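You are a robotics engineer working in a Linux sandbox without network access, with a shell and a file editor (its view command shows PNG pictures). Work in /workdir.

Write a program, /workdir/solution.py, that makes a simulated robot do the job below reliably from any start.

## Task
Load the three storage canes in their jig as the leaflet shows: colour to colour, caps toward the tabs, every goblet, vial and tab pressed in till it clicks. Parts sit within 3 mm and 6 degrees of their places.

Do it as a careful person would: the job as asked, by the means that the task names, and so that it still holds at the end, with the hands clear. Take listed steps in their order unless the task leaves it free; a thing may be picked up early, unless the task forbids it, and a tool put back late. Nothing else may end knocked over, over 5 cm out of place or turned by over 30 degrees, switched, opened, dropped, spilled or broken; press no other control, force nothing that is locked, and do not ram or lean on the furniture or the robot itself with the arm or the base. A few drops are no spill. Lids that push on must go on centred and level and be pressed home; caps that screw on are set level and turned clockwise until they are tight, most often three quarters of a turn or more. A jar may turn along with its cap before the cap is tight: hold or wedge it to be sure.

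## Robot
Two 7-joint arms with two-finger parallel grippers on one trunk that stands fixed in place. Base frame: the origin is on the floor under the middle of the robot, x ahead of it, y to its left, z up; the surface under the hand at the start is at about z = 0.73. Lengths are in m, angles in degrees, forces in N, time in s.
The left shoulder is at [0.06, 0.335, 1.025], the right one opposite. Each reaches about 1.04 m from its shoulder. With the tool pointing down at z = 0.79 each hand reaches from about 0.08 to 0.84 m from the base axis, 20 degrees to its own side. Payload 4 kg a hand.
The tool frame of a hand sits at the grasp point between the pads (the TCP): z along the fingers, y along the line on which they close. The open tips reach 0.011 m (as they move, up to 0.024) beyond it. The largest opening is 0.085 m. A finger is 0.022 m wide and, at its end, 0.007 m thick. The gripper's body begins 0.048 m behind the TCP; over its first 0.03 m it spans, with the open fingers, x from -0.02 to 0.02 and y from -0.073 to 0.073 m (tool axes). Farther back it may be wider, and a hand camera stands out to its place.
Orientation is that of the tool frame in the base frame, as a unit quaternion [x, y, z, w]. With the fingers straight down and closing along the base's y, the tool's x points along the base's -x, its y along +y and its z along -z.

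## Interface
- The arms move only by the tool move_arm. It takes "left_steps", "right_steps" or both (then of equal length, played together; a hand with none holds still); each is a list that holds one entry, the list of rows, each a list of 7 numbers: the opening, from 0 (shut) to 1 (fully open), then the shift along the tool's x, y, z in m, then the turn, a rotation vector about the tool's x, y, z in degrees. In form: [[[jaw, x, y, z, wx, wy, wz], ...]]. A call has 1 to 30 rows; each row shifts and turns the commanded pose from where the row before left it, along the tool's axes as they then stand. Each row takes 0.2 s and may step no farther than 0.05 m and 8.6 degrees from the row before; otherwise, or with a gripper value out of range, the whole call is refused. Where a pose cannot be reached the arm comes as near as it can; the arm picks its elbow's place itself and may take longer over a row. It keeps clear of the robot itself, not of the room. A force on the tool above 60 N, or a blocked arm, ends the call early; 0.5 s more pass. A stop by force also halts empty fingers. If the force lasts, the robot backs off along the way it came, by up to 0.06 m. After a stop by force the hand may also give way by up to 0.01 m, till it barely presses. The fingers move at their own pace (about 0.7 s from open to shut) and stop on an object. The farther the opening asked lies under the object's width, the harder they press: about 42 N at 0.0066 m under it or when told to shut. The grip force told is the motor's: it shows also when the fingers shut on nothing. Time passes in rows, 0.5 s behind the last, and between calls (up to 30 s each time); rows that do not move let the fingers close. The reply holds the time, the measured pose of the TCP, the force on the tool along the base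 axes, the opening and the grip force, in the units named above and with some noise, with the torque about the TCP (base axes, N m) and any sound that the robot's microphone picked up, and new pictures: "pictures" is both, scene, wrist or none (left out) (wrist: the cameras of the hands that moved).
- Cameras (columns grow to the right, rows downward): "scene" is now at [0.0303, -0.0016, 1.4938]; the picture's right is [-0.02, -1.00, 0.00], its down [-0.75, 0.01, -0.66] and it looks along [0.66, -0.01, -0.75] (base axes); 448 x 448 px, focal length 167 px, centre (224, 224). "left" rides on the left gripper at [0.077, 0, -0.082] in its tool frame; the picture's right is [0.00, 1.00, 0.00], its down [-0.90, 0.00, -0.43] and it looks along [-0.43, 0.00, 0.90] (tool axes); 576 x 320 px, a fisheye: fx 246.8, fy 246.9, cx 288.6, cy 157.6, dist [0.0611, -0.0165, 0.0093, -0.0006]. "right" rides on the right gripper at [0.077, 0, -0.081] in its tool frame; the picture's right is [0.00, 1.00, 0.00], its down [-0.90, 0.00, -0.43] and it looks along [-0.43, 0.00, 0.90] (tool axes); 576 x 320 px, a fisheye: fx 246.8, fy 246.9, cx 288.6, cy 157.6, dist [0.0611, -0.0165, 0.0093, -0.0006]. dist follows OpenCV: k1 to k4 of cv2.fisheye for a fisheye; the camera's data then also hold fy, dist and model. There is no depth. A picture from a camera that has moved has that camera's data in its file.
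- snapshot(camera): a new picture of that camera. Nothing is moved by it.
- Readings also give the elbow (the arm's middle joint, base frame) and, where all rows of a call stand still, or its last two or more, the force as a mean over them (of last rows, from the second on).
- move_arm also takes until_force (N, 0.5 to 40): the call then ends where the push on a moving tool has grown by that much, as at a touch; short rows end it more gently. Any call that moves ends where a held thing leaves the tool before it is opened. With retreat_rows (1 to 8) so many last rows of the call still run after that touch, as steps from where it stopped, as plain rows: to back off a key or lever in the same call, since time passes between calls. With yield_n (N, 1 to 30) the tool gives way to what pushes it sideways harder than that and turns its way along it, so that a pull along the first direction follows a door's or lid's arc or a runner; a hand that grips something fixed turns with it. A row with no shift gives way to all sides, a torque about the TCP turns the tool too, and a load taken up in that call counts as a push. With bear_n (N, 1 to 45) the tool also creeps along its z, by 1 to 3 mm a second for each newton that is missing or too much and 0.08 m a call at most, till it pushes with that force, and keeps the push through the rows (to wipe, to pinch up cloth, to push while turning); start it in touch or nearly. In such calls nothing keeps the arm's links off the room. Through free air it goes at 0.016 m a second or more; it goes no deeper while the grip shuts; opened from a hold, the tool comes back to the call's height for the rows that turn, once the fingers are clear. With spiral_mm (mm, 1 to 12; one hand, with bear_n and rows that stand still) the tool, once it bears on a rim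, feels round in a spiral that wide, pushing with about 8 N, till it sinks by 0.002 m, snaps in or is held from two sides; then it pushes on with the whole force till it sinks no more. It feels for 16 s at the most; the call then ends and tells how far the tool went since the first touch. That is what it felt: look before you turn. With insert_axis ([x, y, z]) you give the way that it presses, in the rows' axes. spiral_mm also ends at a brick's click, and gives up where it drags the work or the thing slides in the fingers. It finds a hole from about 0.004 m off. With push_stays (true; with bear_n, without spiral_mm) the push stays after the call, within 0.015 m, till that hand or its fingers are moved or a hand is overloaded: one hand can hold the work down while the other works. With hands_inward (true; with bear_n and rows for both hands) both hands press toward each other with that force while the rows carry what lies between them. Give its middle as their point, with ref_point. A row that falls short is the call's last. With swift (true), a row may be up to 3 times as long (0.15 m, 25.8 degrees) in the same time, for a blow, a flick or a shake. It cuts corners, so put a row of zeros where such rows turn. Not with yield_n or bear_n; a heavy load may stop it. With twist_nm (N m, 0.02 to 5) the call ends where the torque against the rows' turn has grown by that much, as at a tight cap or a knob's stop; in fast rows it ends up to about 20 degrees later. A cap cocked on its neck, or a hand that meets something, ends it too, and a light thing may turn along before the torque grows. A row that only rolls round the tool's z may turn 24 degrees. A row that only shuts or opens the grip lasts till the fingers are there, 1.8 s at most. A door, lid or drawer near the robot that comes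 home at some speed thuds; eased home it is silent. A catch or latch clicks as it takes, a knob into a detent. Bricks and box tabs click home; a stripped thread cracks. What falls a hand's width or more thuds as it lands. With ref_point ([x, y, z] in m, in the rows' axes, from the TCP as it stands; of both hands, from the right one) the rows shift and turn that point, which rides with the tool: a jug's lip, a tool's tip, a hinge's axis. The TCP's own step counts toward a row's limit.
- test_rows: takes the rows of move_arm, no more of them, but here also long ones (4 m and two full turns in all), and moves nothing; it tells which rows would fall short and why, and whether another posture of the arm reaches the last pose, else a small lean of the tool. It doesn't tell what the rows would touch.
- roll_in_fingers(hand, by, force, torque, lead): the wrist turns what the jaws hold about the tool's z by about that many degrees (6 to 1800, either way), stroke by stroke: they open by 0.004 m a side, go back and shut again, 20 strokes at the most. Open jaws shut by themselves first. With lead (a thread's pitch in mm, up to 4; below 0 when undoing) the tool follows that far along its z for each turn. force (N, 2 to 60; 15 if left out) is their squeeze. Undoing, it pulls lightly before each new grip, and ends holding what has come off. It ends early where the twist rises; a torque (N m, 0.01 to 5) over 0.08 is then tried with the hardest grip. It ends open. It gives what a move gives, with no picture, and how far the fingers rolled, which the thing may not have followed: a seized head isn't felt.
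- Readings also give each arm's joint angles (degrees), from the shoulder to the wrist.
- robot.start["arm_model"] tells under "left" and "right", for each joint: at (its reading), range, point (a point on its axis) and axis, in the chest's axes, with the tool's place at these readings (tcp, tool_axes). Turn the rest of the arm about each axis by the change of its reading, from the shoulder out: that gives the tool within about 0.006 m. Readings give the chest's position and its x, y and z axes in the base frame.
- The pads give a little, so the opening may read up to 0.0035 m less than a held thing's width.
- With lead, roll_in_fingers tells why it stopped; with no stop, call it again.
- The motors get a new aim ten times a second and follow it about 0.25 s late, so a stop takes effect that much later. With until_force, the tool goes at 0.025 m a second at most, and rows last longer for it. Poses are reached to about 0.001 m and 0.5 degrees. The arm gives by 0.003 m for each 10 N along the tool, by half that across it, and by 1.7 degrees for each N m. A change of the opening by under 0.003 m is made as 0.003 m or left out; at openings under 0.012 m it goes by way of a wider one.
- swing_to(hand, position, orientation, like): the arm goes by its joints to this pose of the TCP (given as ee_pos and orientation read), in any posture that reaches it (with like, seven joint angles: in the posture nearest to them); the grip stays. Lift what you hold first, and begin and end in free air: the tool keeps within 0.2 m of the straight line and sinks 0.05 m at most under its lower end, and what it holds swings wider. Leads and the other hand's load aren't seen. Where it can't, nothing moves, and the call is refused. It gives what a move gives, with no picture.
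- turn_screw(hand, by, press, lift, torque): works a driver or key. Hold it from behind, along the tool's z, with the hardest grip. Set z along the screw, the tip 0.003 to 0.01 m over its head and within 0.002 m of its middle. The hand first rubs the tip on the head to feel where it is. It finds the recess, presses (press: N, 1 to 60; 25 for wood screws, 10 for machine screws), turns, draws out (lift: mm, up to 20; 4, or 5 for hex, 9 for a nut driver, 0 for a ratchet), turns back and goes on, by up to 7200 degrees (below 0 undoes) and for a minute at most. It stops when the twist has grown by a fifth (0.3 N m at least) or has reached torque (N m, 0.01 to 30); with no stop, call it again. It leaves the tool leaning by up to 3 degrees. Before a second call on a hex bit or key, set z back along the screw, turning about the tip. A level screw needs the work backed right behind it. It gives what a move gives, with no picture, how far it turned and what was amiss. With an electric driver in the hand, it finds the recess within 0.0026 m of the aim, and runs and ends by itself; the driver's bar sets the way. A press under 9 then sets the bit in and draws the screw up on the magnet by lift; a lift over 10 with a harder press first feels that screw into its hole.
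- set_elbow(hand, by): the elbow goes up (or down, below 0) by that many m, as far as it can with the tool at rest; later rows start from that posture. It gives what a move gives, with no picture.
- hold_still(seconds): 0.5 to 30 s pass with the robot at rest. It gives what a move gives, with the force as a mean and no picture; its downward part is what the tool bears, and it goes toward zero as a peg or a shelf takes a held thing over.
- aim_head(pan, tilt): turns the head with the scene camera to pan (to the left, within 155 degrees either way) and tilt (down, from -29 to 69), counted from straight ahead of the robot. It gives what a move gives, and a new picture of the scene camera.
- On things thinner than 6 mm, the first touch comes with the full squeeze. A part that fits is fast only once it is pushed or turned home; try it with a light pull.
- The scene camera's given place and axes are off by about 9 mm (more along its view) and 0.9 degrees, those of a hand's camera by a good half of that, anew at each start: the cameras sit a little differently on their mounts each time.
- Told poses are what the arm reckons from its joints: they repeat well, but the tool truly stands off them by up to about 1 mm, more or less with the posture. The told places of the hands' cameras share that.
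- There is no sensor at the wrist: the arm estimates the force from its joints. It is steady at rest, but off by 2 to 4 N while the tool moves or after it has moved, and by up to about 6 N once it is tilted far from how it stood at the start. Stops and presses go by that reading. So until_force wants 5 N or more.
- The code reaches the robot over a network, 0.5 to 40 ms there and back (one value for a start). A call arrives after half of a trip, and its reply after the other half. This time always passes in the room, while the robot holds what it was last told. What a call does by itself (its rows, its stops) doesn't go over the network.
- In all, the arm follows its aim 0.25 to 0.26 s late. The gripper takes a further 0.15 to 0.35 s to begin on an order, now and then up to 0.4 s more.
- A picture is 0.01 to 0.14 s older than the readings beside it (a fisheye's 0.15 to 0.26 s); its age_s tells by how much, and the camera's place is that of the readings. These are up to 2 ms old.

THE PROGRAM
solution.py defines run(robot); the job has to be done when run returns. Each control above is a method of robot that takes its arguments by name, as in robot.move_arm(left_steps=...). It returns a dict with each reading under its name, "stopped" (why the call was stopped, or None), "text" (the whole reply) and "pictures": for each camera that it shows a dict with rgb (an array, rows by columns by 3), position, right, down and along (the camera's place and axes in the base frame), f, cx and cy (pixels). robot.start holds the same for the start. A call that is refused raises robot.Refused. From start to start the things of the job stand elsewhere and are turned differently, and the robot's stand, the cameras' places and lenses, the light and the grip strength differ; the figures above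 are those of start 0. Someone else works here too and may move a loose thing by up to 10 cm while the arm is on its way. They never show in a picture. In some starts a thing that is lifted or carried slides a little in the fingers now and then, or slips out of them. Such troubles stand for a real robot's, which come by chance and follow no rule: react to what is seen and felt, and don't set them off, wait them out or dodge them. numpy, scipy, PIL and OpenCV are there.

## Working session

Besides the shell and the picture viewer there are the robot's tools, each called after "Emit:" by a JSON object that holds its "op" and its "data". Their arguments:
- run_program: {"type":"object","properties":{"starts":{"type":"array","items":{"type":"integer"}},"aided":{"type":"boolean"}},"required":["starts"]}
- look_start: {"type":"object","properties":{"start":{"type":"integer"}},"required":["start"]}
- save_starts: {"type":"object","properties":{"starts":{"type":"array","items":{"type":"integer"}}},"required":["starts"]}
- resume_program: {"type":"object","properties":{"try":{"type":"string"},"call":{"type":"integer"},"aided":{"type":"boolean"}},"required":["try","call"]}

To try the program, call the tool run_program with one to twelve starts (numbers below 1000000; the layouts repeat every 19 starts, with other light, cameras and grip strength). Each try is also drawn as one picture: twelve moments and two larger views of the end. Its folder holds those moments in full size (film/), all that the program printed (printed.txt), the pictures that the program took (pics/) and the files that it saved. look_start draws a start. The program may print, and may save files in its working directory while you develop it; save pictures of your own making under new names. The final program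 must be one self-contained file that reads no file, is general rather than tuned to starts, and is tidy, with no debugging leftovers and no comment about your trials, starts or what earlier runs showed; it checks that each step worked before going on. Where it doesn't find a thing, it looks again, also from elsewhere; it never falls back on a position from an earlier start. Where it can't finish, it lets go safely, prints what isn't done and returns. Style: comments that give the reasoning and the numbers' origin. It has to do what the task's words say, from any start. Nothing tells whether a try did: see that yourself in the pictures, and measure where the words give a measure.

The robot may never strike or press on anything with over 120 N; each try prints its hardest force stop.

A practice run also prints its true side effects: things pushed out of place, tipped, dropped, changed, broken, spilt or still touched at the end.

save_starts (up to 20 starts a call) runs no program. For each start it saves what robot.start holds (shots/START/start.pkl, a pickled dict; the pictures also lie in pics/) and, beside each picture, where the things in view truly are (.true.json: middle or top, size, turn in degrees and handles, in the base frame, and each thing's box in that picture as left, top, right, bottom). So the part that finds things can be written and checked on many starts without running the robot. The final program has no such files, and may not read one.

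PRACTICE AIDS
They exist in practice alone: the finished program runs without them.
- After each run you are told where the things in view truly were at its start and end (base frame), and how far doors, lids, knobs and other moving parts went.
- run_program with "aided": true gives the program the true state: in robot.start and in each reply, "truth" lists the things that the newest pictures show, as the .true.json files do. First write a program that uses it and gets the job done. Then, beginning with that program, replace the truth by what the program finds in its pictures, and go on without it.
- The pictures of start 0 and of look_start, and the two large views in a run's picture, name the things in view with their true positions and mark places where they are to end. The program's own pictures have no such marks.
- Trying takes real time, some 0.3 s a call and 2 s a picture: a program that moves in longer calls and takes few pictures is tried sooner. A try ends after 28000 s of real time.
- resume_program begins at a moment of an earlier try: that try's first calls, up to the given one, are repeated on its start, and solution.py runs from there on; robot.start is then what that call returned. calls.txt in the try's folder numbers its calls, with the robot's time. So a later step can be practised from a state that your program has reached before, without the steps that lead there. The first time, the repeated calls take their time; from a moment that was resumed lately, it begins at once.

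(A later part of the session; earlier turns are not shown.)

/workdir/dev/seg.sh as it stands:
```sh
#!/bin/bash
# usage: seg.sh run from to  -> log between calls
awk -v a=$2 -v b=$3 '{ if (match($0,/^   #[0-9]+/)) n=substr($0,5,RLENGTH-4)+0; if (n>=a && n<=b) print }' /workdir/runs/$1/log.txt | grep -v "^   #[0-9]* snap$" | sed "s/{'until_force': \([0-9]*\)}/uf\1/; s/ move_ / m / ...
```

```bash
cd /workdir && dev/seg.sh 013_start3 822 862; echo ......; dev/seg.sh 013_start3 940 958; echo .....; dev/seg.sh 013_start3 1000 1018
```

```text
 #822 m l t1262 [425.4 -71.8 786.9] F [-0.6, 0.2, 1.5] w 0.0284 uf9 
 #823 m l t1263 [424.9 -72. 786.6] F [-0.49, -0.52, 1.58] w 0.0284 
last look 0.61 [0.48 0.23 0.63] rot [ 0.01 -0.1 0.08]
 #825 m l t1263 [424.1 -72.4 781.4] F [-0.8, -0.4, 1.8] w 0.0284 
 #826 m l t1265 [418.8 -74.4 756.9] F [0.0, -0.5, -0.1] w 0.0284 uf7 
 #827 m l t1267 [418.9 -74.3 756.9] F [0.0, -0.52, -0.06] w 0.016 
 #828 m l t1268 [418.6 -74.1 771.7] F [0.1, 0.0, -1.1] w 0.016 uf30 
 #829 m l t1270 [418.6 -73.3 829.7] F [-0.4, -0.1, 0.1] w 0.016 
<< pick ok
 refused swing_to it found no way there; nothing moved
 #830 swing l t1276 [352.5 -54.8 818.1] F [-1.2, 1.9, 0.1] w 0.016 
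 #831 swing l t1282 [416.1 -11.5 822.9] F [-2.0, 3.6, -2.3] w 0.016 
 #832 m l t1284 [416.9 -11.5 767.4] F [-2.6, 2.9, -1.8] w 0.016 uf9 
 #833 m l t1287 [416.5 -11.7 753.2] F [-1.5, 4.2, 0.0] w 0.016 uf6 
 #834 m l t1288 [416.1 -11.6 752.7] F [-2.14, 4.43, -0.84] w 0.0264 
 #835 m l t1289 [417. 4.9 763.6] F [-2.5, 3.2, -2.7] w 0.0264 
 #836 m l t1291 [415.8 5.3 822.6] F [-0.4, 3.1, -2.2] w 0.0264 
>> handle =========== green tab [416.5 -29.7 738.5] ypr [-89.9 -0. 0. ] seat 131.2 call 836
<< best left SEAT cost 1.0 grasp 0.0 w16.0 open28.0 slant 10>9 tool [416.5 -33.9 759.2] ypr [ -89.9 10. -180. ] (2s cpu)
 #837 swing l t1297 [307.3 24.7 816.1] F [-0.8, 1.1, -0.4] w 0.0264 
 #838 swing l t1300 [351.5 26. 826.7] F [-1.5, -0.5, -1.0] w 0.0264 
 #839 m l t1301 [351.5 26.1 826.7] F [-1.51, -0.48, -1.05] w 0.0264 
 #841 swing l t1302 [416.6 -43.5 825.6] F [-0.7, -0.2, -0.2] w 0.0264 
 #842 m l t1303 [416.6 -43.5 826.1] F [-0.62, -0.31, -0.07] w 0.0264 
 #844 swing l t1304 [481.7 26.9 826.5] F [0.3, -1.8, -0.5] w 0.0264 
 #845 m l t1305 [481.4 26.5 826.9] F [0.06, -2.13, -0.26] w 0.0264 
<< refit True 3 views q0.78 [415.4 -22.9 737.4] ypr [-89.9 -0.4 -2.2] (1s cpu)
<< best left SEAT cost 1.0 grasp 0.0 w16.0 open28.0 slant 9>9 tool [416.2 -27. 758.1] ypr [-90.3 9.6 177.7] (2s cpu)
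 #847 m l t1310 [481.4 26.5 826.8] F [0.05, -2.13, -0.27] w 0.0384 
 #848 m l t1311 [481.4 26.5 826.8] F [0.06, -2.12, -0.3] w 0.0284 
 #849 swing l t1313 [417.7 -32.1 825.8] F [0.5, -1.4, 0.5] w 0.0284 
 #850 m l t1315 [418.2 -32.7 787.6] F [0.8, -2.6, 1.4] w 0.0284 uf9 
 #851 m l t1316 [418.3 -32.8 788.1] F [0.73, -2.57, 1.48] w 0.0284 
last look 0.69 [0.47 0.45 0.03] rot [ 0.21 -0.07 -0.17]
 #853 m l t1316 [417.4 -32.9 782.4] F [0.8, -1.5, 1.3] w 0.0284 
 #854 m l t1318 [416.9 -28.4 757.6] F [0.0, -1.9, 0.2] w 0.0284 uf7 
 #855 m l t1319 [416.4 -28.4 757.4] F [-0.08, -1.38, 0.46] w 0.0164 
 #856 m l t1321 [416.9 -28.7 773.3] F [-1.1, -1.8, -1.6] w 0.0164 uf30 
 #857 m l t1323 [417.2 -28.5 829.6] F [-1.4, -1.6, -0.4] w 0.0164 
<< pick ok
>> put_aside TROUBLE
 #858 swing l t1324 [417.4 -34.3 828.5] F [-1.0, -2.0, -0.4] w 0.0164 
 #859 m l t1327 [417.7 -34.2 773.9] F [0.3, -1.4, 0.2] w 0.0164 uf9 
 #860 m l t1329 [417.4 -34.1 757.7] F [0.4, -1.9, 1.8] w 0.0164 uf6 
 #861 m l t1330 [417.3 -34.1 757.7] F [0.2, -1.71, 1.07] w 0.0264 
 #862 m l t1331 [417.4 -37.4 777.5] F [-0.9, -0.4, -0.1] w 0.0264 
......
 #940 m r t1450 [ 735.9 -170.8 822.8] F [0.62, 0.22, -0.25] w 0.0224 
<< refit True 3 views q0.73 [ 691.6 -243.8 735.9] ypr [ 14.5 85.8 -91.1] (1s cpu)
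<< best right bench cost 6.6 grasp 1.5 w16.0 open24.0 slant 20>54 tool [ 687.7 -236.3 758.7] ypr [104.1 20. 175.5] (3s cpu)
 #942 m r t1455 [ 735.9 -170.9 822.8] F [0.65, 0.2, -0.22] w 0.0344 
 #943 m r t1456 [ 735.9 -170.9 822.8] F [0.66, 0.2, -0.24] w 0.0244 
 #944 swing r t1465 [ 683. -226.5 827.7] F [0.1, 0.5, -0.9] w 0.0244 
 #945 m r t1467 [ 683.4 -227.3 787.1] F [-0.2, 1.0, -0.7] w 0.0244 uf9 
 #946 m r t1468 [ 683.4 -227.4 787.3] F [-0.34, 0.95, -0.8] w 0.0244 
last look 0.35 [-0.27 0.59 -0.06] rot [ 0.14 -0.01 -0.03]
 #948 m r t1469 [ 684.5 -228.5 782.3] F [-0.2, 1.9, -1.2] w 0.0244 
 #949 m r t1471 [ 689. -236.2 758.9] F [-1.0, 1.3, -0.8] w 0.0244 uf7 
 #950 m r t1472 [ 689. -236.1 758.9] F [-1.13, 1.4, -0.65] w 0.0164 
 #951 m r t1474 [ 688.7 -236.1 774.6] F [-0.4, 0.4, -1.1] w 0.0164 uf30 
 #952 m r t1475 [ 688.6 -237. 829.6] F [-0.6, 0.5, -1.9] w 0.0164 
<< pick ok
 #953 swing r t1482 [ 541. -127.4 831.1] F [-0.5, 0.5, -0.9] w 0.0164 
 #954 swing r t1488 [426.7 -72.4 823. ] F [0.4, 1.5, -2.1] w 0.0 ['stopped (right hand): the held thing left the tool; the commanded pose is now the measured one']
>> lose TROUBLE
 #955 m r t1489 [426.8 -72.7 843.4] F [-0.2, 1.0, -3.3] w 0.0 
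>> search TROUBLE red tab
 #956 swing r t1500 [497. -12.1 897.6] F [-0.5, 1.1, -0.3] w 0.0 
 #957 m r t1500 [496.9 -12. 897.4] F [-0.34, 1.06, -0.38] w 0.0 
.....
 #1000 m r t1597 [482.5 -34.2 826.1] F [0.53, 0.99, -0.25] w 0.022 
<< refit True 3 views q0.73 [417.9 -89.4 738. ] ypr [-178.5 -0.6 -89. ] (1s cpu)
<< best right bench cost 5.5 grasp 0.4 w12.0 open24.0 slant 19>54 tool [418.4 -97.3 759.6] ypr [-88.7 19. 179.3] (6s cpu)
 #1002 m r t1605 [482.5 -34.2 826.1] F [0.6, 1.02, -0.23] w 0.034 
 #1003 m r t1606 [482.5 -34.2 826.1] F [0.58, 0.98, -0.24] w 0.024 
 #1004 swing r t1609 [ 419. -107.6 826. ] F [-0.5, 0.6, 0.4] w 0.024 
 #1005 m r t1611 [ 419.6 -107.4 788.2] F [-1.4, 0.8, 0.2] w 0.024 uf9 
 #1006 m r t1612 [ 419.5 -107.4 788.1] F [-1.46, 0.7, 0.05] w 0.024 
last look 0.69 [-1.45 0.32 -0.47] rot [ 0.06 0.3 -0.03]
 #1008 m r t1613 [ 418.4 -104.6 783.8] F [-1.6, 0.5, 0.5] w 0.024 
 #1009 m r t1615 [418.1 -96.4 760.6] F [-0.1, 0.2, 1.2] w 0.024 uf7 
 #1010 m r t1616 [418. -96.4 760.7] F [0.14, 0.24, 0.99] w 0.012 
 #1011 m r t1617 [418.4 -96.7 775.2] F [0.3, 0.3, 0.2] w 0.012 uf30 
 #1012 m r t1619 [418. -96.6 829.6] F [-0.6, 0.3, -0.1] w 0.012 
<< pick ok
 #1013 swing r t1622 [359.5 -98. 826.2] F [0.4, 0.6, -0.4] w 0.0 ['stopped (right hand): the held thing left the tool; the commanded pose is now the measured one']
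>> lose TROUBLE
 #1014 m r t1623 [359.7 -98.7 846.8] F [0.2, 1.1, -1.4] w 0.0 
>> search TROUBLE red tab
 #1015 swing r t1632 [429.5 -37.4 898. ] F [0.2, 1.0, -0.4] w 0.0 
 #1016 m r t1633 [429.5 -37.4 898.1] F [0.09, 0.96, -0.32] w 0.0 
 #1018 swing r t1635 [ 429.9 -177.7 898.5] F [-0.6, 0.4, -1.0] w 0.0 
```

```bash
cd /workdir && dev/seg.sh 013_start3 1083 1112; echo ......; dev/seg.sh 013_start3 1142 1186
```

```text
 #1083 m l t1752 [417.8 -29.8 830.4] F [-0.7, -0.5, 0.2] w 0.016 
<< pick ok
 #1084 swing l t1756 [ 510.9 -177.3 830. ] F [-0.6, -0.1, -1.6] w 0.016 
 #1085 m l t1757 [ 533.8 -177.4 806.1] F [-0.8, 0.2, -0.7] w 0.016 
 #1086 m l t1757 [ 534.5 -177.5 806.4] F [-0.41, -0.05, -0.61] w 0.016 
 #1088 m l t1759 [ 488. -177.5 806.5] F [-0.3, -1.0, -0.4] w 0.016 
 #1089 m l t1760 [ 488.2 -177.4 806.3] F [-0.36, -0.94, -0.28] w 0.016 
held 0.54 [-1.59 -0. -0.3 ] rot [-0.04 -4.79 0.04]
held 0.56 [-1.58 -0. -0.32] rot [-0.04 -4.51 0.05]
seat 0.57 [ 0. -0.68 0.01] rot [-0. -0. -0.]
 #1091 m l t1761 [ 510.7 -176.7 805.5] F [-1.0, -0.5, -0.3] w 0.016 
 #1092 m l t1762 [ 510.4 -177.4 796.1] F [-0.6, -0.5, -1.8] w 0.016 
 #1093 m l t1764 [ 511. -178.1 786.8] F [-1.3, -0.3, 4.5] w 0.016 uf7 
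landed 6.2
 #1094 m l t1765 [ 510.5 -178. 807.1] F [-0.8, -1.0, -1.2] w 0.016 
 #1095 m l t1766 [ 534.4 -177.6 806.3] F [-0.4, -2.0, -1.5] w 0.016 
 #1096 m l t1767 [ 534. -177.7 806.4] F [-0.23, -1.99, -1.08] w 0.016 
 #1098 m l t1768 [ 487.6 -178. 807.5] F [-0.8, -1.3, -0.1] w 0.016 
 #1099 m l t1769 [ 487.5 -177.7 806.9] F [-0.51, -1.19, -0.02] w 0.016 
held 0.53 [-0. 0. 0.02] rot [-0.03 -0.28 0.04]
held 0.54 [-0.01 0. 0.01] rot [-0.03 -0.14 0.04]
seat 0.49 [-0.02 -0.38 0. ] rot [-0. -0. 0.02]
 #1101 m l t1770 [ 510.9 -177.5 806. ] F [-1.0, -2.0, 0.3] w 0.016 
 #1102 m l t1771 [ 510.9 -177.8 795.3] F [-0.4, -0.9, 0.4] w 0.016 
 #1103 m l t1773 [ 511.3 -178.2 786.6] F [-0.5, -1.1, 5.0] w 0.016 uf7 
landed 6.0
 #1104 m l t1775 [ 510.8 -177.6 807.8] F [-0.7, -0.9, -1.2] w 0.016 
 #1105 m l t1776 [ 534.5 -177. 807.4] F [-1.0, -0.5, 0.3] w 0.016 
 #1106 m l t1776 [ 534.3 -177. 807.2] F [-1.02, -0.48, 0.23] w 0.016 
 #1108 m l t1778 [ 488.2 -177.2 807.4] F [-0.5, -0.6, -0.8] w 0.016 
 #1109 m l t1778 [ 488.4 -177.2 807. ] F [-0.52, -0.6, -0.75] w 0.016 
held 0.52 [-0.02 0. -0. ] rot [-0.03 -0.04 0.04]
held 0.55 [ 0. 0. -0.] rot [-0. 0.06 0. ]
seat 0.53 [-0.04 -0.42 -0.03] rot [ 0. -0. 0.04]
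 #1111 m l t1780 [ 510.4 -176.9 806.9] F [-1.0, -1.2, 0.5] w 0.016 
 #1112 m l t1781 [ 510.6 -177.5 795.8] F [-1.0, -2.0, 0.1] w 0.016 
......
 #1142 swing l t1823 [ 510.8 -176.8 830.7] F [-0.5, 0.0, -0.9] w 0.016 
 #1143 m l t1824 [ 535.4 -177.2 806.1] F [-0.7, -1.7, -1.4] w 0.016 
 #1144 m l t1825 [ 534.9 -177.4 806.3] F [-0.68, -1.64, -1.49] w 0.016 
 #1146 m l t1826 [ 488.6 -177.9 807.4] F [-0.3, -0.7, -0.8] w 0.016 
 #1147 m l t1827 [ 488.7 -177.6 806.6] F [-0.21, -0.77, -0.81] w 0.016 
held 0.45 [ 0.26 -0. 0.1 ] rot [ 0.07 -0.4 -0.11]
held 0.46 [ 0.26 -0. 0.11] rot [ 0.03 -0.52 -0.05]
seat 0.42 [-0. -0.23 0.01] rot [-0. -0. -0.]
 #1149 m l t1828 [ 511.6 -177.9 806.9] F [0.0, -0.9, -0.8] w 0.016 
 #1150 m l t1829 [ 511.5 -177.9 795. ] F [-1.0, -0.2, -1.4] w 0.016 
 #1151 m l t1831 [ 511.6 -177.8 782.2] F [-1.4, -0.2, 0.3] w 0.016 uf7 
landed 1.6
 #1152 m l t1832 [ 511.7 -177.8 782.1] F [-1.73, 0.16, 1.71] w 0.016 
 #1153 m l t1833 [ 511.7 -178.1 782. ] F [-2.56, 0.94, 4.48] w 0.016 
 #1154 m l t1834 [ 511.7 -178.2 782. ] F [-3.07, 1.6, 5.9] w 0.016 
 #1155 m l t1836 [ 511.6 -178.3 781.9] F [-2.67, 2.08, 8.22] w 0.016 
 #1156 m l t1837 [ 511.8 -178.3 781.8] F [-4.2, 3.1, 9.91] w 0.016 
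 #1157 m l t1838 [ 511.8 -178.3 781.7] F [-3.95, 3.63, 12.33] w 0.016 
 #1158 m l t1839 [ 511.8 -178.3 781.7] F [-4.38, 4.19, 13.76] w 0.016 
 #1159 m l t1840 [ 512. -178.2 781.5] F [-5.2, 5.18, 16.36] w 0.016 
 #1160 m l t1841 [ 512. -178.2 781.5] F [-5.73, 5.77, 17.86] w 0.016 
 #1161 m l t1842 [ 512. -178.2 781.4] F [-6.54, 6.68, 20.19] w 0.016 
 #1162 m l t1844 [ 512.1 -178.2 781.4] F [-7.17, 7.38, 22.02] w 0.016 
 #1163 m l t1845 [ 512.1 -178.2 781.4] F [-7.62, 7.94, 23.39] w 0.016 
 #1164 m l t1846 [ 511.8 -178.2 781.7] F [-3.0, 2.7, 8.6] w 0.016 
 #1165 m l t1847 [ 511.5 -177.9 782. ] F [-1.47, -0.01, -0.48] w 0.0264 
 #1166 m l t1849 [ 511.2 -174.8 795.6] F [-1.1, -1.9, -1.4] w 0.0264 
 #1167 m l t1850 [ 511.4 -175.2 825.9] F [-0.3, -1.7, -0.5] w 0.0264 
>> press_home TROUBLE
 #1168 m l t1851 [ 511.1 -175.1 824.6] F [-0.17, -1.81, -0.57] w 0.0 
 #1169 m l t1852 [ 511.4 -182.4 810.5] F [-1.2, -1.1, 0.1] w 0.0 
 #1170 m l t1854 [ 511.8 -182.1 792.6] F [-0.1, -1.7, -0.4] w 0.0 uf7 
 #1171 m l t1855 [ 512.1 -182.4 792.4] F [-0.37, -1.47, 0.72] w 0.0 
 #1172 m l t1856 [ 512.2 -182.4 792.3] F [-0.68, -1.08, 2.84] w 0.0 
 #1173 m l t1858 [ 512.5 -182.6 792.3] F [-1.4, -0.17, 5.46] w 0.0 
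 #1174 m l t1859 [ 512.3 -182.7 792.2] F [-0.9, -0.04, 6.64] w 0.0 
 #1175 m l t1860 [ 512.8 -182.8 792.1] F [-2.06, 1.2, 9.5] w 0.0 
 #1176 m l t1861 [ 512.8 -182.8 792. ] F [-1.86, 1.49, 10.83] w 0.0 
 #1177 m l t1862 [ 512.8 -182.8 792. ] F [-2.13, 1.91, 12.11] w 0.0 
 #1178 m l t1863 [ 513. -182.8 791.9] F [-2.87, 2.88, 14.66] w 0.0 
 #1179 m l t1864 [ 513.1 -182.8 791.8] F [-3.31, 3.41, 16.04] w 0.0 
 #1180 m l t1866 [ 513.4 -182.8 791.7] F [-3.97, 4.33, 18.59] w 0.0 
 #1181 m l t1867 [ 513.3 -182.8 791.7] F [-3.23, 4.28, 19.79] w 0.0 
 #1182 m l t1868 [ 513.5 -182.8 791.6] F [-3.7, 5.02, 22.07] w 0.0 
 #1183 m l t1869 [ 513.6 -182.7 791.5] F [-3.59, 4.12, 23.0] w 0.0 
 #1184 m l t1870 [ 512.9 -182.6 791.1] F [-4.93, 7.01, 25.84] w 0.0 ['heard: snap']
 #1185 m l t1871 [ 512.1 -182.4 791.1] F [-1.2, 2.0, 8.7] w 0.0 
 #1186 m l t1872 [ 511.9 -182.1 823.7] F [0.5, -0.9, -0.5] w 0.0 
>> handle =========== blue tab [ 461.1 -404.8 734.7] ypr [ 39. 83.8 -43.5] seat 131.2 call 1186
<< best right bench cost 7.6 grasp 1.8 w16.0 open28.0 slant 16>55 tool [ 460.1 -398.3 759.7] ypr [ 81.1 15.4 175.6] (1s cpu)
```

```bash
cd /workdir && dev/seg.sh 013_start0 1090 1136; echo ...; grep -E "^(held|seat|landed)" runs/013_start0/log.txt | tail -20
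```

```text
 #1090 m r t1735 [ 584.7 -181.2 806.1] F [0.46, -0.89, -1.48] w 0.0159 
 #1092 m r t1737 [ 538.2 -181.6 807.1] F [2.7, -0.1, -1.3] w 0.0159 
 #1093 m r t1738 [ 538.4 -181.6 806.8] F [2.91, -0.06, -1.33] w 0.0159 
held 0.45 [0.53 0. 0.06] rot [-0.05 1.24 0.07]
held 0.45 [ 0.51 -0. 0.06] rot [-0.03 1.21 0.05]
seat 0.58 [-0.04 0.1 -0. ] rot [ 0. 0. -0.02]
 #1095 m r t1739 [ 562. -181.7 806.6] F [1.8, -0.6, -2.5] w 0.0159 
 #1096 m r t1740 [ 561.8 -181.4 796. ] F [1.5, -1.8, -0.8] w 0.0159 
 #1097 m r t1741 [ 561.7 -181.6 782.2] F [0.1, -1.7, -0.3] w 0.0159 uf7 
landed 1.6
 #1098 m r t1742 [ 561.7 -181.5 782.2] F [-0.02, -1.88, 1.57] w 0.0159 
 #1099 m r t1744 [ 561.9 -181.3 782.1] F [-0.89, -2.17, 5.34] w 0.0159 
 #1100 m r t1745 [ 561.9 -181.2 782.1] F [-1.72, -2.48, 7.4] w 0.0159 
 #1101 m r t1746 [ 561.9 -181.2 782. ] F [-2.9, -2.87, 11.08] w 0.0159 
 #1102 m r t1747 [ 561.9 -181.2 782. ] F [-3.55, -3.07, 13.03] w 0.0159 
 #1103 m r t1748 [ 561.9 -181.1 782. ] F [-4.67, -3.41, 16.62] w 0.0159 
 #1104 m r t1749 [ 561.9 -181.1 781.9] F [-5.26, -3.6, 18.64] w 0.0159 
 #1105 m r t1750 [ 561.8 -180.8 781.7] F [-6.43, -3.93, 22.21] w 0.0159 
 #1106 m r t1752 [ 561.8 -180.8 781.6] F [-6.89, -3.02, 24.06] w 0.0159 
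 #1107 m r t1752 [ 561.8 -180.9 781.8] F [-2.3, -1.4, 9.4] w 0.0159 
 #1108 m r t1754 [ 561.6 -181. 782. ] F [0.52, -1.39, -1.15] w 0.0264 
 #1109 m r t1756 [ 561.9 -176.8 796.6] F [0.8, -0.5, -1.8] w 0.0264 
 #1110 m r t1757 [ 561.8 -178. 825.6] F [1.0, -0.1, -3.0] w 0.0264 
>> press_home TROUBLE
 #1111 m r t1758 [ 561.8 -177.8 824.6] F [1.64, 0.16, -1.37] w 0.0 
 #1112 m r t1759 [ 561.5 -181. 811.5] F [1.5, 0.2, -1.6] w 0.0 
 #1113 m r t1761 [ 561.7 -181.1 793. ] F [0.4, -0.8, -0.9] w 0.0 uf7 
 #1114 m r t1762 [ 562.1 -180.8 792.2] F [1.21, -0.44, 0.89] w 0.0 
 #1115 m r t1763 [ 562.4 -180.8 792.1] F [0.67, -0.61, 2.27] w 0.0 
 #1116 m r t1764 [ 562.3 -180.6 792.1] F [0.59, -0.87, 5.47] w 0.0 
 #1117 m r t1766 [ 562.4 -180.5 792. ] F [0.09, -1.1, 7.27] w 0.0 
 #1118 m r t1767 [ 562.5 -180.5 791.9] F [-0.91, -1.49, 10.66] w 0.0 
 #1119 m r t1768 [ 562.6 -180.6 791.9] F [-1.53, -0.64, 12.58] w 0.0 
 #1120 m r t1769 [ 562.7 -180.7 791.8] F [-2.56, -1.93, 15.69] w 0.0 
 #1121 m r t1770 [ 562.8 -180.7 791.7] F [-3.13, -1.11, 17.79] w 0.0 
 #1122 m r t1771 [ 563. -180.7 791.6] F [-3.59, -1.15, 19.37] w 0.0 
 #1123 m r t1772 [ 563.4 -180.5 791. ] F [-4.2, -1.41, 22.28] w 0.0 
 #1124 m r t1774 [ 563.3 -180.5 790.9] F [-4.13, -1.65, 24.51] w 0.0 
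 #1125 m r t1775 [ 563.3 -180.5 790.9] F [-4.71, -1.85, 26.35] w 0.0 
 #1126 m r t1776 [ 563.3 -180.5 790.9] F [-5.85, -2.2, 29.78] w 0.0 
 #1127 m r t1777 [ 563.3 -180.5 790.8] F [-6.44, -2.41, 31.72] w 0.0 
 #1128 m r t1778 [ 563.3 -180.5 790.8] F [-7.65, -2.77, 35.27] w 0.0 
 #1129 m r t1779 [ 563.3 -180.5 790.8] F [-8.25, -2.97, 37.11] w 0.0 
 #1130 m r t1780 [ 563.3 -180.5 790.7] F [-9.46, -3.38, 40.6] w 0.0 
 #1131 m r t1782 [ 563.2 -180.5 790.7] F [-10.06, -3.59, 42.45] w 0.0 
 #1132 m r t1783 [ 563.2 -180.5 790.7] F [-11.12, -3.91, 45.6] w 0.0 
 #1133 m r t1784 [ 563.2 -180.5 790.7] F [-11.85, -4.14, 47.83] w 0.0 
 #1134 m r t1785 [ 563.2 -180.5 790.7] F [-12.46, -4.34, 49.57] w 0.0 
 #1135 m r t1786 [ 563. -180.5 791.7] F [-2.5, -1.1, 17.0] w 0.0 
 #1136 m r t1787 [ 562.2 -181.2 824.2] F [1.3, 0.2, -2.6] w 0.0 
>> handle =========== red tab [ 561.5 -181.3 758.5] ypr [-90. -0. 0.] seat 131.2 call 1136
<< best right SEAT cost 0.4 grasp 0.1 w16.0 open28.0 slant 10>10 tool [ 561.5 -181.1 780.7] ypr [ -90. -10. -180.]
...
held 0.44  [-0.09 -0.   -0.05] rot [-0.06  0.28  0.08]
held 0.45  [-0.09 -0.   -0.06] rot [-0.07  0.31  0.09]
seat 0.35 [ 0.   -0.19 -0.  ] rot [-0.  0. -0.]
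landed 1.8
held 0.45  [0.53 0.   0.06] rot [-0.05  1.24  0.07]
held 0.45  [ 0.51 -0.    0.06] rot [-0.03  1.21  0.05]
seat 0.58 [-0.04  0.1  -0.  ] rot [ 0.    0.   -0.02]
landed 1.6
held 0.47  [ 0.6  -0.    0.16] rot [-0.03  0.44  0.03]
held 0.47  [0.56 0.   0.16] rot [-0.01  0.27  0.02]
seat 0.59 [ 0.02 -0.14 -0.25] rot [0.   0.   0.02]
landed 1.1
held 0.47  [ 0.63 -0.    0.22] rot [ 0.07  0.   -0.1 ]
held 0.46  [ 0.62 -0.    0.19] rot [ 0.12  0.27 -0.15]
seat 0.42 [0.   0.07 0.12] rot [ 0. -0.  0.]
landed 8.6
held 0.47  [ 0.01 -0.    0.02] rot [ 0.05 -0.15 -0.07]
held 0.46  [ 0.02 -0.    0.02] rot [ 0.05 -0.09 -0.07]
seat 0.49 [-0.01  0.07  0.13] rot [-0.   -0.   -0.01]
landed 1.2
```

```bash
cd /workdir && ls dev dev/src && wc -l dev/src/*.py && cat dev/mk.sh && cat dev/src/a_basics.py dev/src/b_shapes.py
```

```text
dev:
base0.py
base1.py
c0.npy
cal0.py
dims.py
e1.py
e2.py
e3.py
e4.py
e5.py
e6.py
e7.py
fake.py
geo.py
hooks.py
lib.py
mk.sh
mont.py
om.py
par.sh
seg.sh
src
st3.py
sub.py
t_cal.py
t_find.py
t_ortho.py
t_plan.py
trace.py
truth.py

dev/src:
a_basics.py
b_shapes.py
c_models.py
d_vision.py
e_arm.py
f_finding.py
g_grasps.py
h_bench.py
i_job.py
   82 dev/src/a_basics.py
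   89 dev/src/b_shapes.py
  144 dev/src/c_models.py
  266 dev/src/d_vision.py
  214 dev/src/e_arm.py
  296 dev/src/f_finding.py
  348 dev/src/g_grasps.py
  228 dev/src/h_bench.py
  305 dev/src/i_job.py
 1972 total
#!/bin/bash
# usage: mk.sh 'python statements' [extra files]  -> solution.py with development hooks
cd /workdir; st="$1"; shift; cat dev/src/*.py dev/hooks.py dev/trace.py "$@" > solution.py; echo "$st" >> solution.py; python3 -m pyflakes solution.py 2>/dev/null | grep -v "imported but\|redefinition\|never used" ; python3 -c "compile(open('/workdir/solution.py').read(),'s','exec')"
import collections
import functools
import itertools
import math

import cv2
import numpy as np
from scipy.spatial import ConvexHull, cKDTree
from scipy.spatial.transform import Rotation

MM = 0.001
BENCH_Z = 0.730                     # height of the bench top, from the task
X, Y, Z = np.eye(3)
RED, BLUE, GREEN, PINK, DARK, PALE, OTHER, PRINTED, NOTHING = range(9)
COLOURS = (RED, BLUE, GREEN)        # the leaflet's order
COLOUR_NAME = {RED: "red", BLUE: "blue", GREEN: "green"}


# ---------------------------------------------------------------- rigid poses

def pose(position=(0, 0, 0), axes=np.eye(3)):
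    """A 4 x 4 pose from its position and its axes (as columns)."""
    result = np.eye(4)
    result[:3, :3], result[:3, 3] = axes, position
    return result


def turn(axis, degrees):
    """The pose that turns about an axis through the origin."""
    return pose(axes=Rotation.from_rotvec(np.asarray(axis) * degrees, degrees=True).as_matrix())


def shifted(frame, offset):
    """A pose moved by an offset in the base's axes."""
    return pose(offset) @ frame


def inverse(frame):
    return pose(-frame[:3, :3].T @ frame[:3, 3], frame[:3, :3].T)


def apply(frame, points):
    return points @ frame[:3, :3].T + frame[:3, 3]


def unit(vectors):
    return vectors / (np.linalg.norm(vectors, axis=-1, keepdims=True) + 1e-12)


def angle_between(a, b):
    return math.degrees(math.acos(np.clip(unit(a) @ unit(b), -1, 1)))


def distance_between(a, b):
    return np.linalg.norm(a[:3, 3] - b[:3, 3])


def turn_between(a, b):
    """Degrees by which two poses differ in orientation."""
    return math.degrees(Rotation.from_matrix(a[:3, :3].T @ b[:3, :3]).magnitude())


def heading(vector):
    return math.degrees(math.atan2(vector[1], vector[0]))


def laid(position, yaw):
    """A level pose at a position, its x axis at a heading."""
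    return pose(position) @ turn(Z, yaw)


def along(position, axis):
    """The pose whose x lies along an axis and whose y is level."""
    axis = unit(axis)
    side = unit(np.cross(Z, axis)) if abs(axis[2]) < 0.999 else Y
    return pose(position, np.column_stack([axis, side, np.cross(axis, side)]))


def ramp(value, low, high):
    """0 at low, 1 at high, straight between them."""
    return np.clip((value - low) / (high - low), 0, 1)


# ---------------------------------------------------------------- shapes

class Solid:
    """A convex piece of one colour, given by its corners in mm."""

    def __init__(self, corners, colour, rims=False):
        self.corners = np.asarray(corners, float) * MM
        self.colour = colour
        planes = ConvexHull(self.corners).equations
        self.planes = planes[np.unique(planes.round(6) + 0.0, axis=0, return_index=True)[1]]
        self.centre = self.corners.mean(0)
        self.radius = np.linalg.norm(self.corners - self.centre, axis=1).max()
        self.rims = rims            # its square edges border another colour, outline or not

    def edges(self):
        """Each edge as its two ends and the normals of its two faces."""
        on_face = np.abs(self.corners @ self.planes[:, :3].T + self.planes[:, 3]) < 1e-7
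        for i, j in itertools.combinations(range(len(self.planes)), 2):
            shared = self.corners[on_face[:, i] & on_face[:, j]]
            if len(shared) == 2:
                yield shared[0], shared[1], self.planes[i, :3], self.planes[j, :3]

    def depth(self, points):
        """About the distance of points from the solid; below zero inside it."""
        return (points @ self.planes[:, :3].T + self.planes[:, 3]).max(-1)


def box(x, y, z, colour, rims=False):
    return Solid(list(itertools.product(x, y, z)), colour, rims)


class Shape:
    """A rigid thing made of solids: what a camera sees of it and what a finger may hit."""

    def __init__(self, solids, spacing=1.5 * MM):
        self.solids, self.spacing = solids, spacing
        self.corners = np.vstack([solid.corners for solid in solids])

    def edge_samples(self):
        """Points on the edges, with each edge's direction, its faces' normals and rim flag."""
        rows = []
        for solid in self.solids:
            for a, b, first, second in solid.edges():
                count = max(1, round(np.linalg.norm(b - a) / self.spacing))
                rim = solid.rims and abs(first @ second) < 0.5
                rows += [(a + (b - a) * (k + 0.5) / count, unit(b - a), first, second, rim)
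                         for k in range(count)]
        return tuple(np.array(column) for column in zip(*rows))

    def skin(self):
        """Points all over the surface, close enough that no finger fits between them."""
        points = [self.corners, self.edge_samples[0]]
        for solid in self.solids:
            low, high = solid.corners.min(0), solid.corners.max(0)
            axes = [np.linspace(a, b, int((b - a) / (2 * self.spacing)) + 2)
                    for a, b in zip(low, high)]
            grid = np.stack(np.meshgrid(*axes), -1).reshape(-1, 3)
            points.append(grid[np.abs(solid.depth(grid)) < 0.3 * MM])
        points = np.vstack(points)
        return points[np.unique(np.round(points / MM), axis=0, return_index=True)[1]]

    def depth(self, points):
        return np.min([solid.depth(points) for solid in self.solids], axis=0)


def cast(scene, origin, rays):
    """Colour of what each ray meets first in a scene of (shape, pose), and that item's index."""
    nearest = np.full(len(rays), np.inf)
    colour, owner = np.full(len(rays), NOTHING), np.full(len(rays), -1)
    for index, (shape, frame) in enumerate(scene):
        start, local = apply(inverse(frame), origin), rays @ frame[:3, :3]
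        for solid in shape.solids:
            to_centre = solid.centre - start
            near = np.flatnonzero(to_centre @ to_centre - (local @ to_centre) ** 2
                                  < solid.radius ** 2)
            if not len(near):
                continue
            slope = local[near] @ solid.planes[:, :3].T
            slope[np.abs(slope) < 1e-9] = 1e-9
            reach = -(solid.planes[:, :3] @ start + solid.planes[:, 3]) / slope
            enter = np.where(slope < 0, reach, -np.inf).max(1)
            leave = np.where(slope > 0, reach, np.inf).min(1)
            hit = (enter < leave) & (enter > 0) & (enter < nearest[near])
            nearest[near[hit]], colour[near[hit]], owner[near[hit]] = enter[hit], solid.colour, index
    return colour, owner
```

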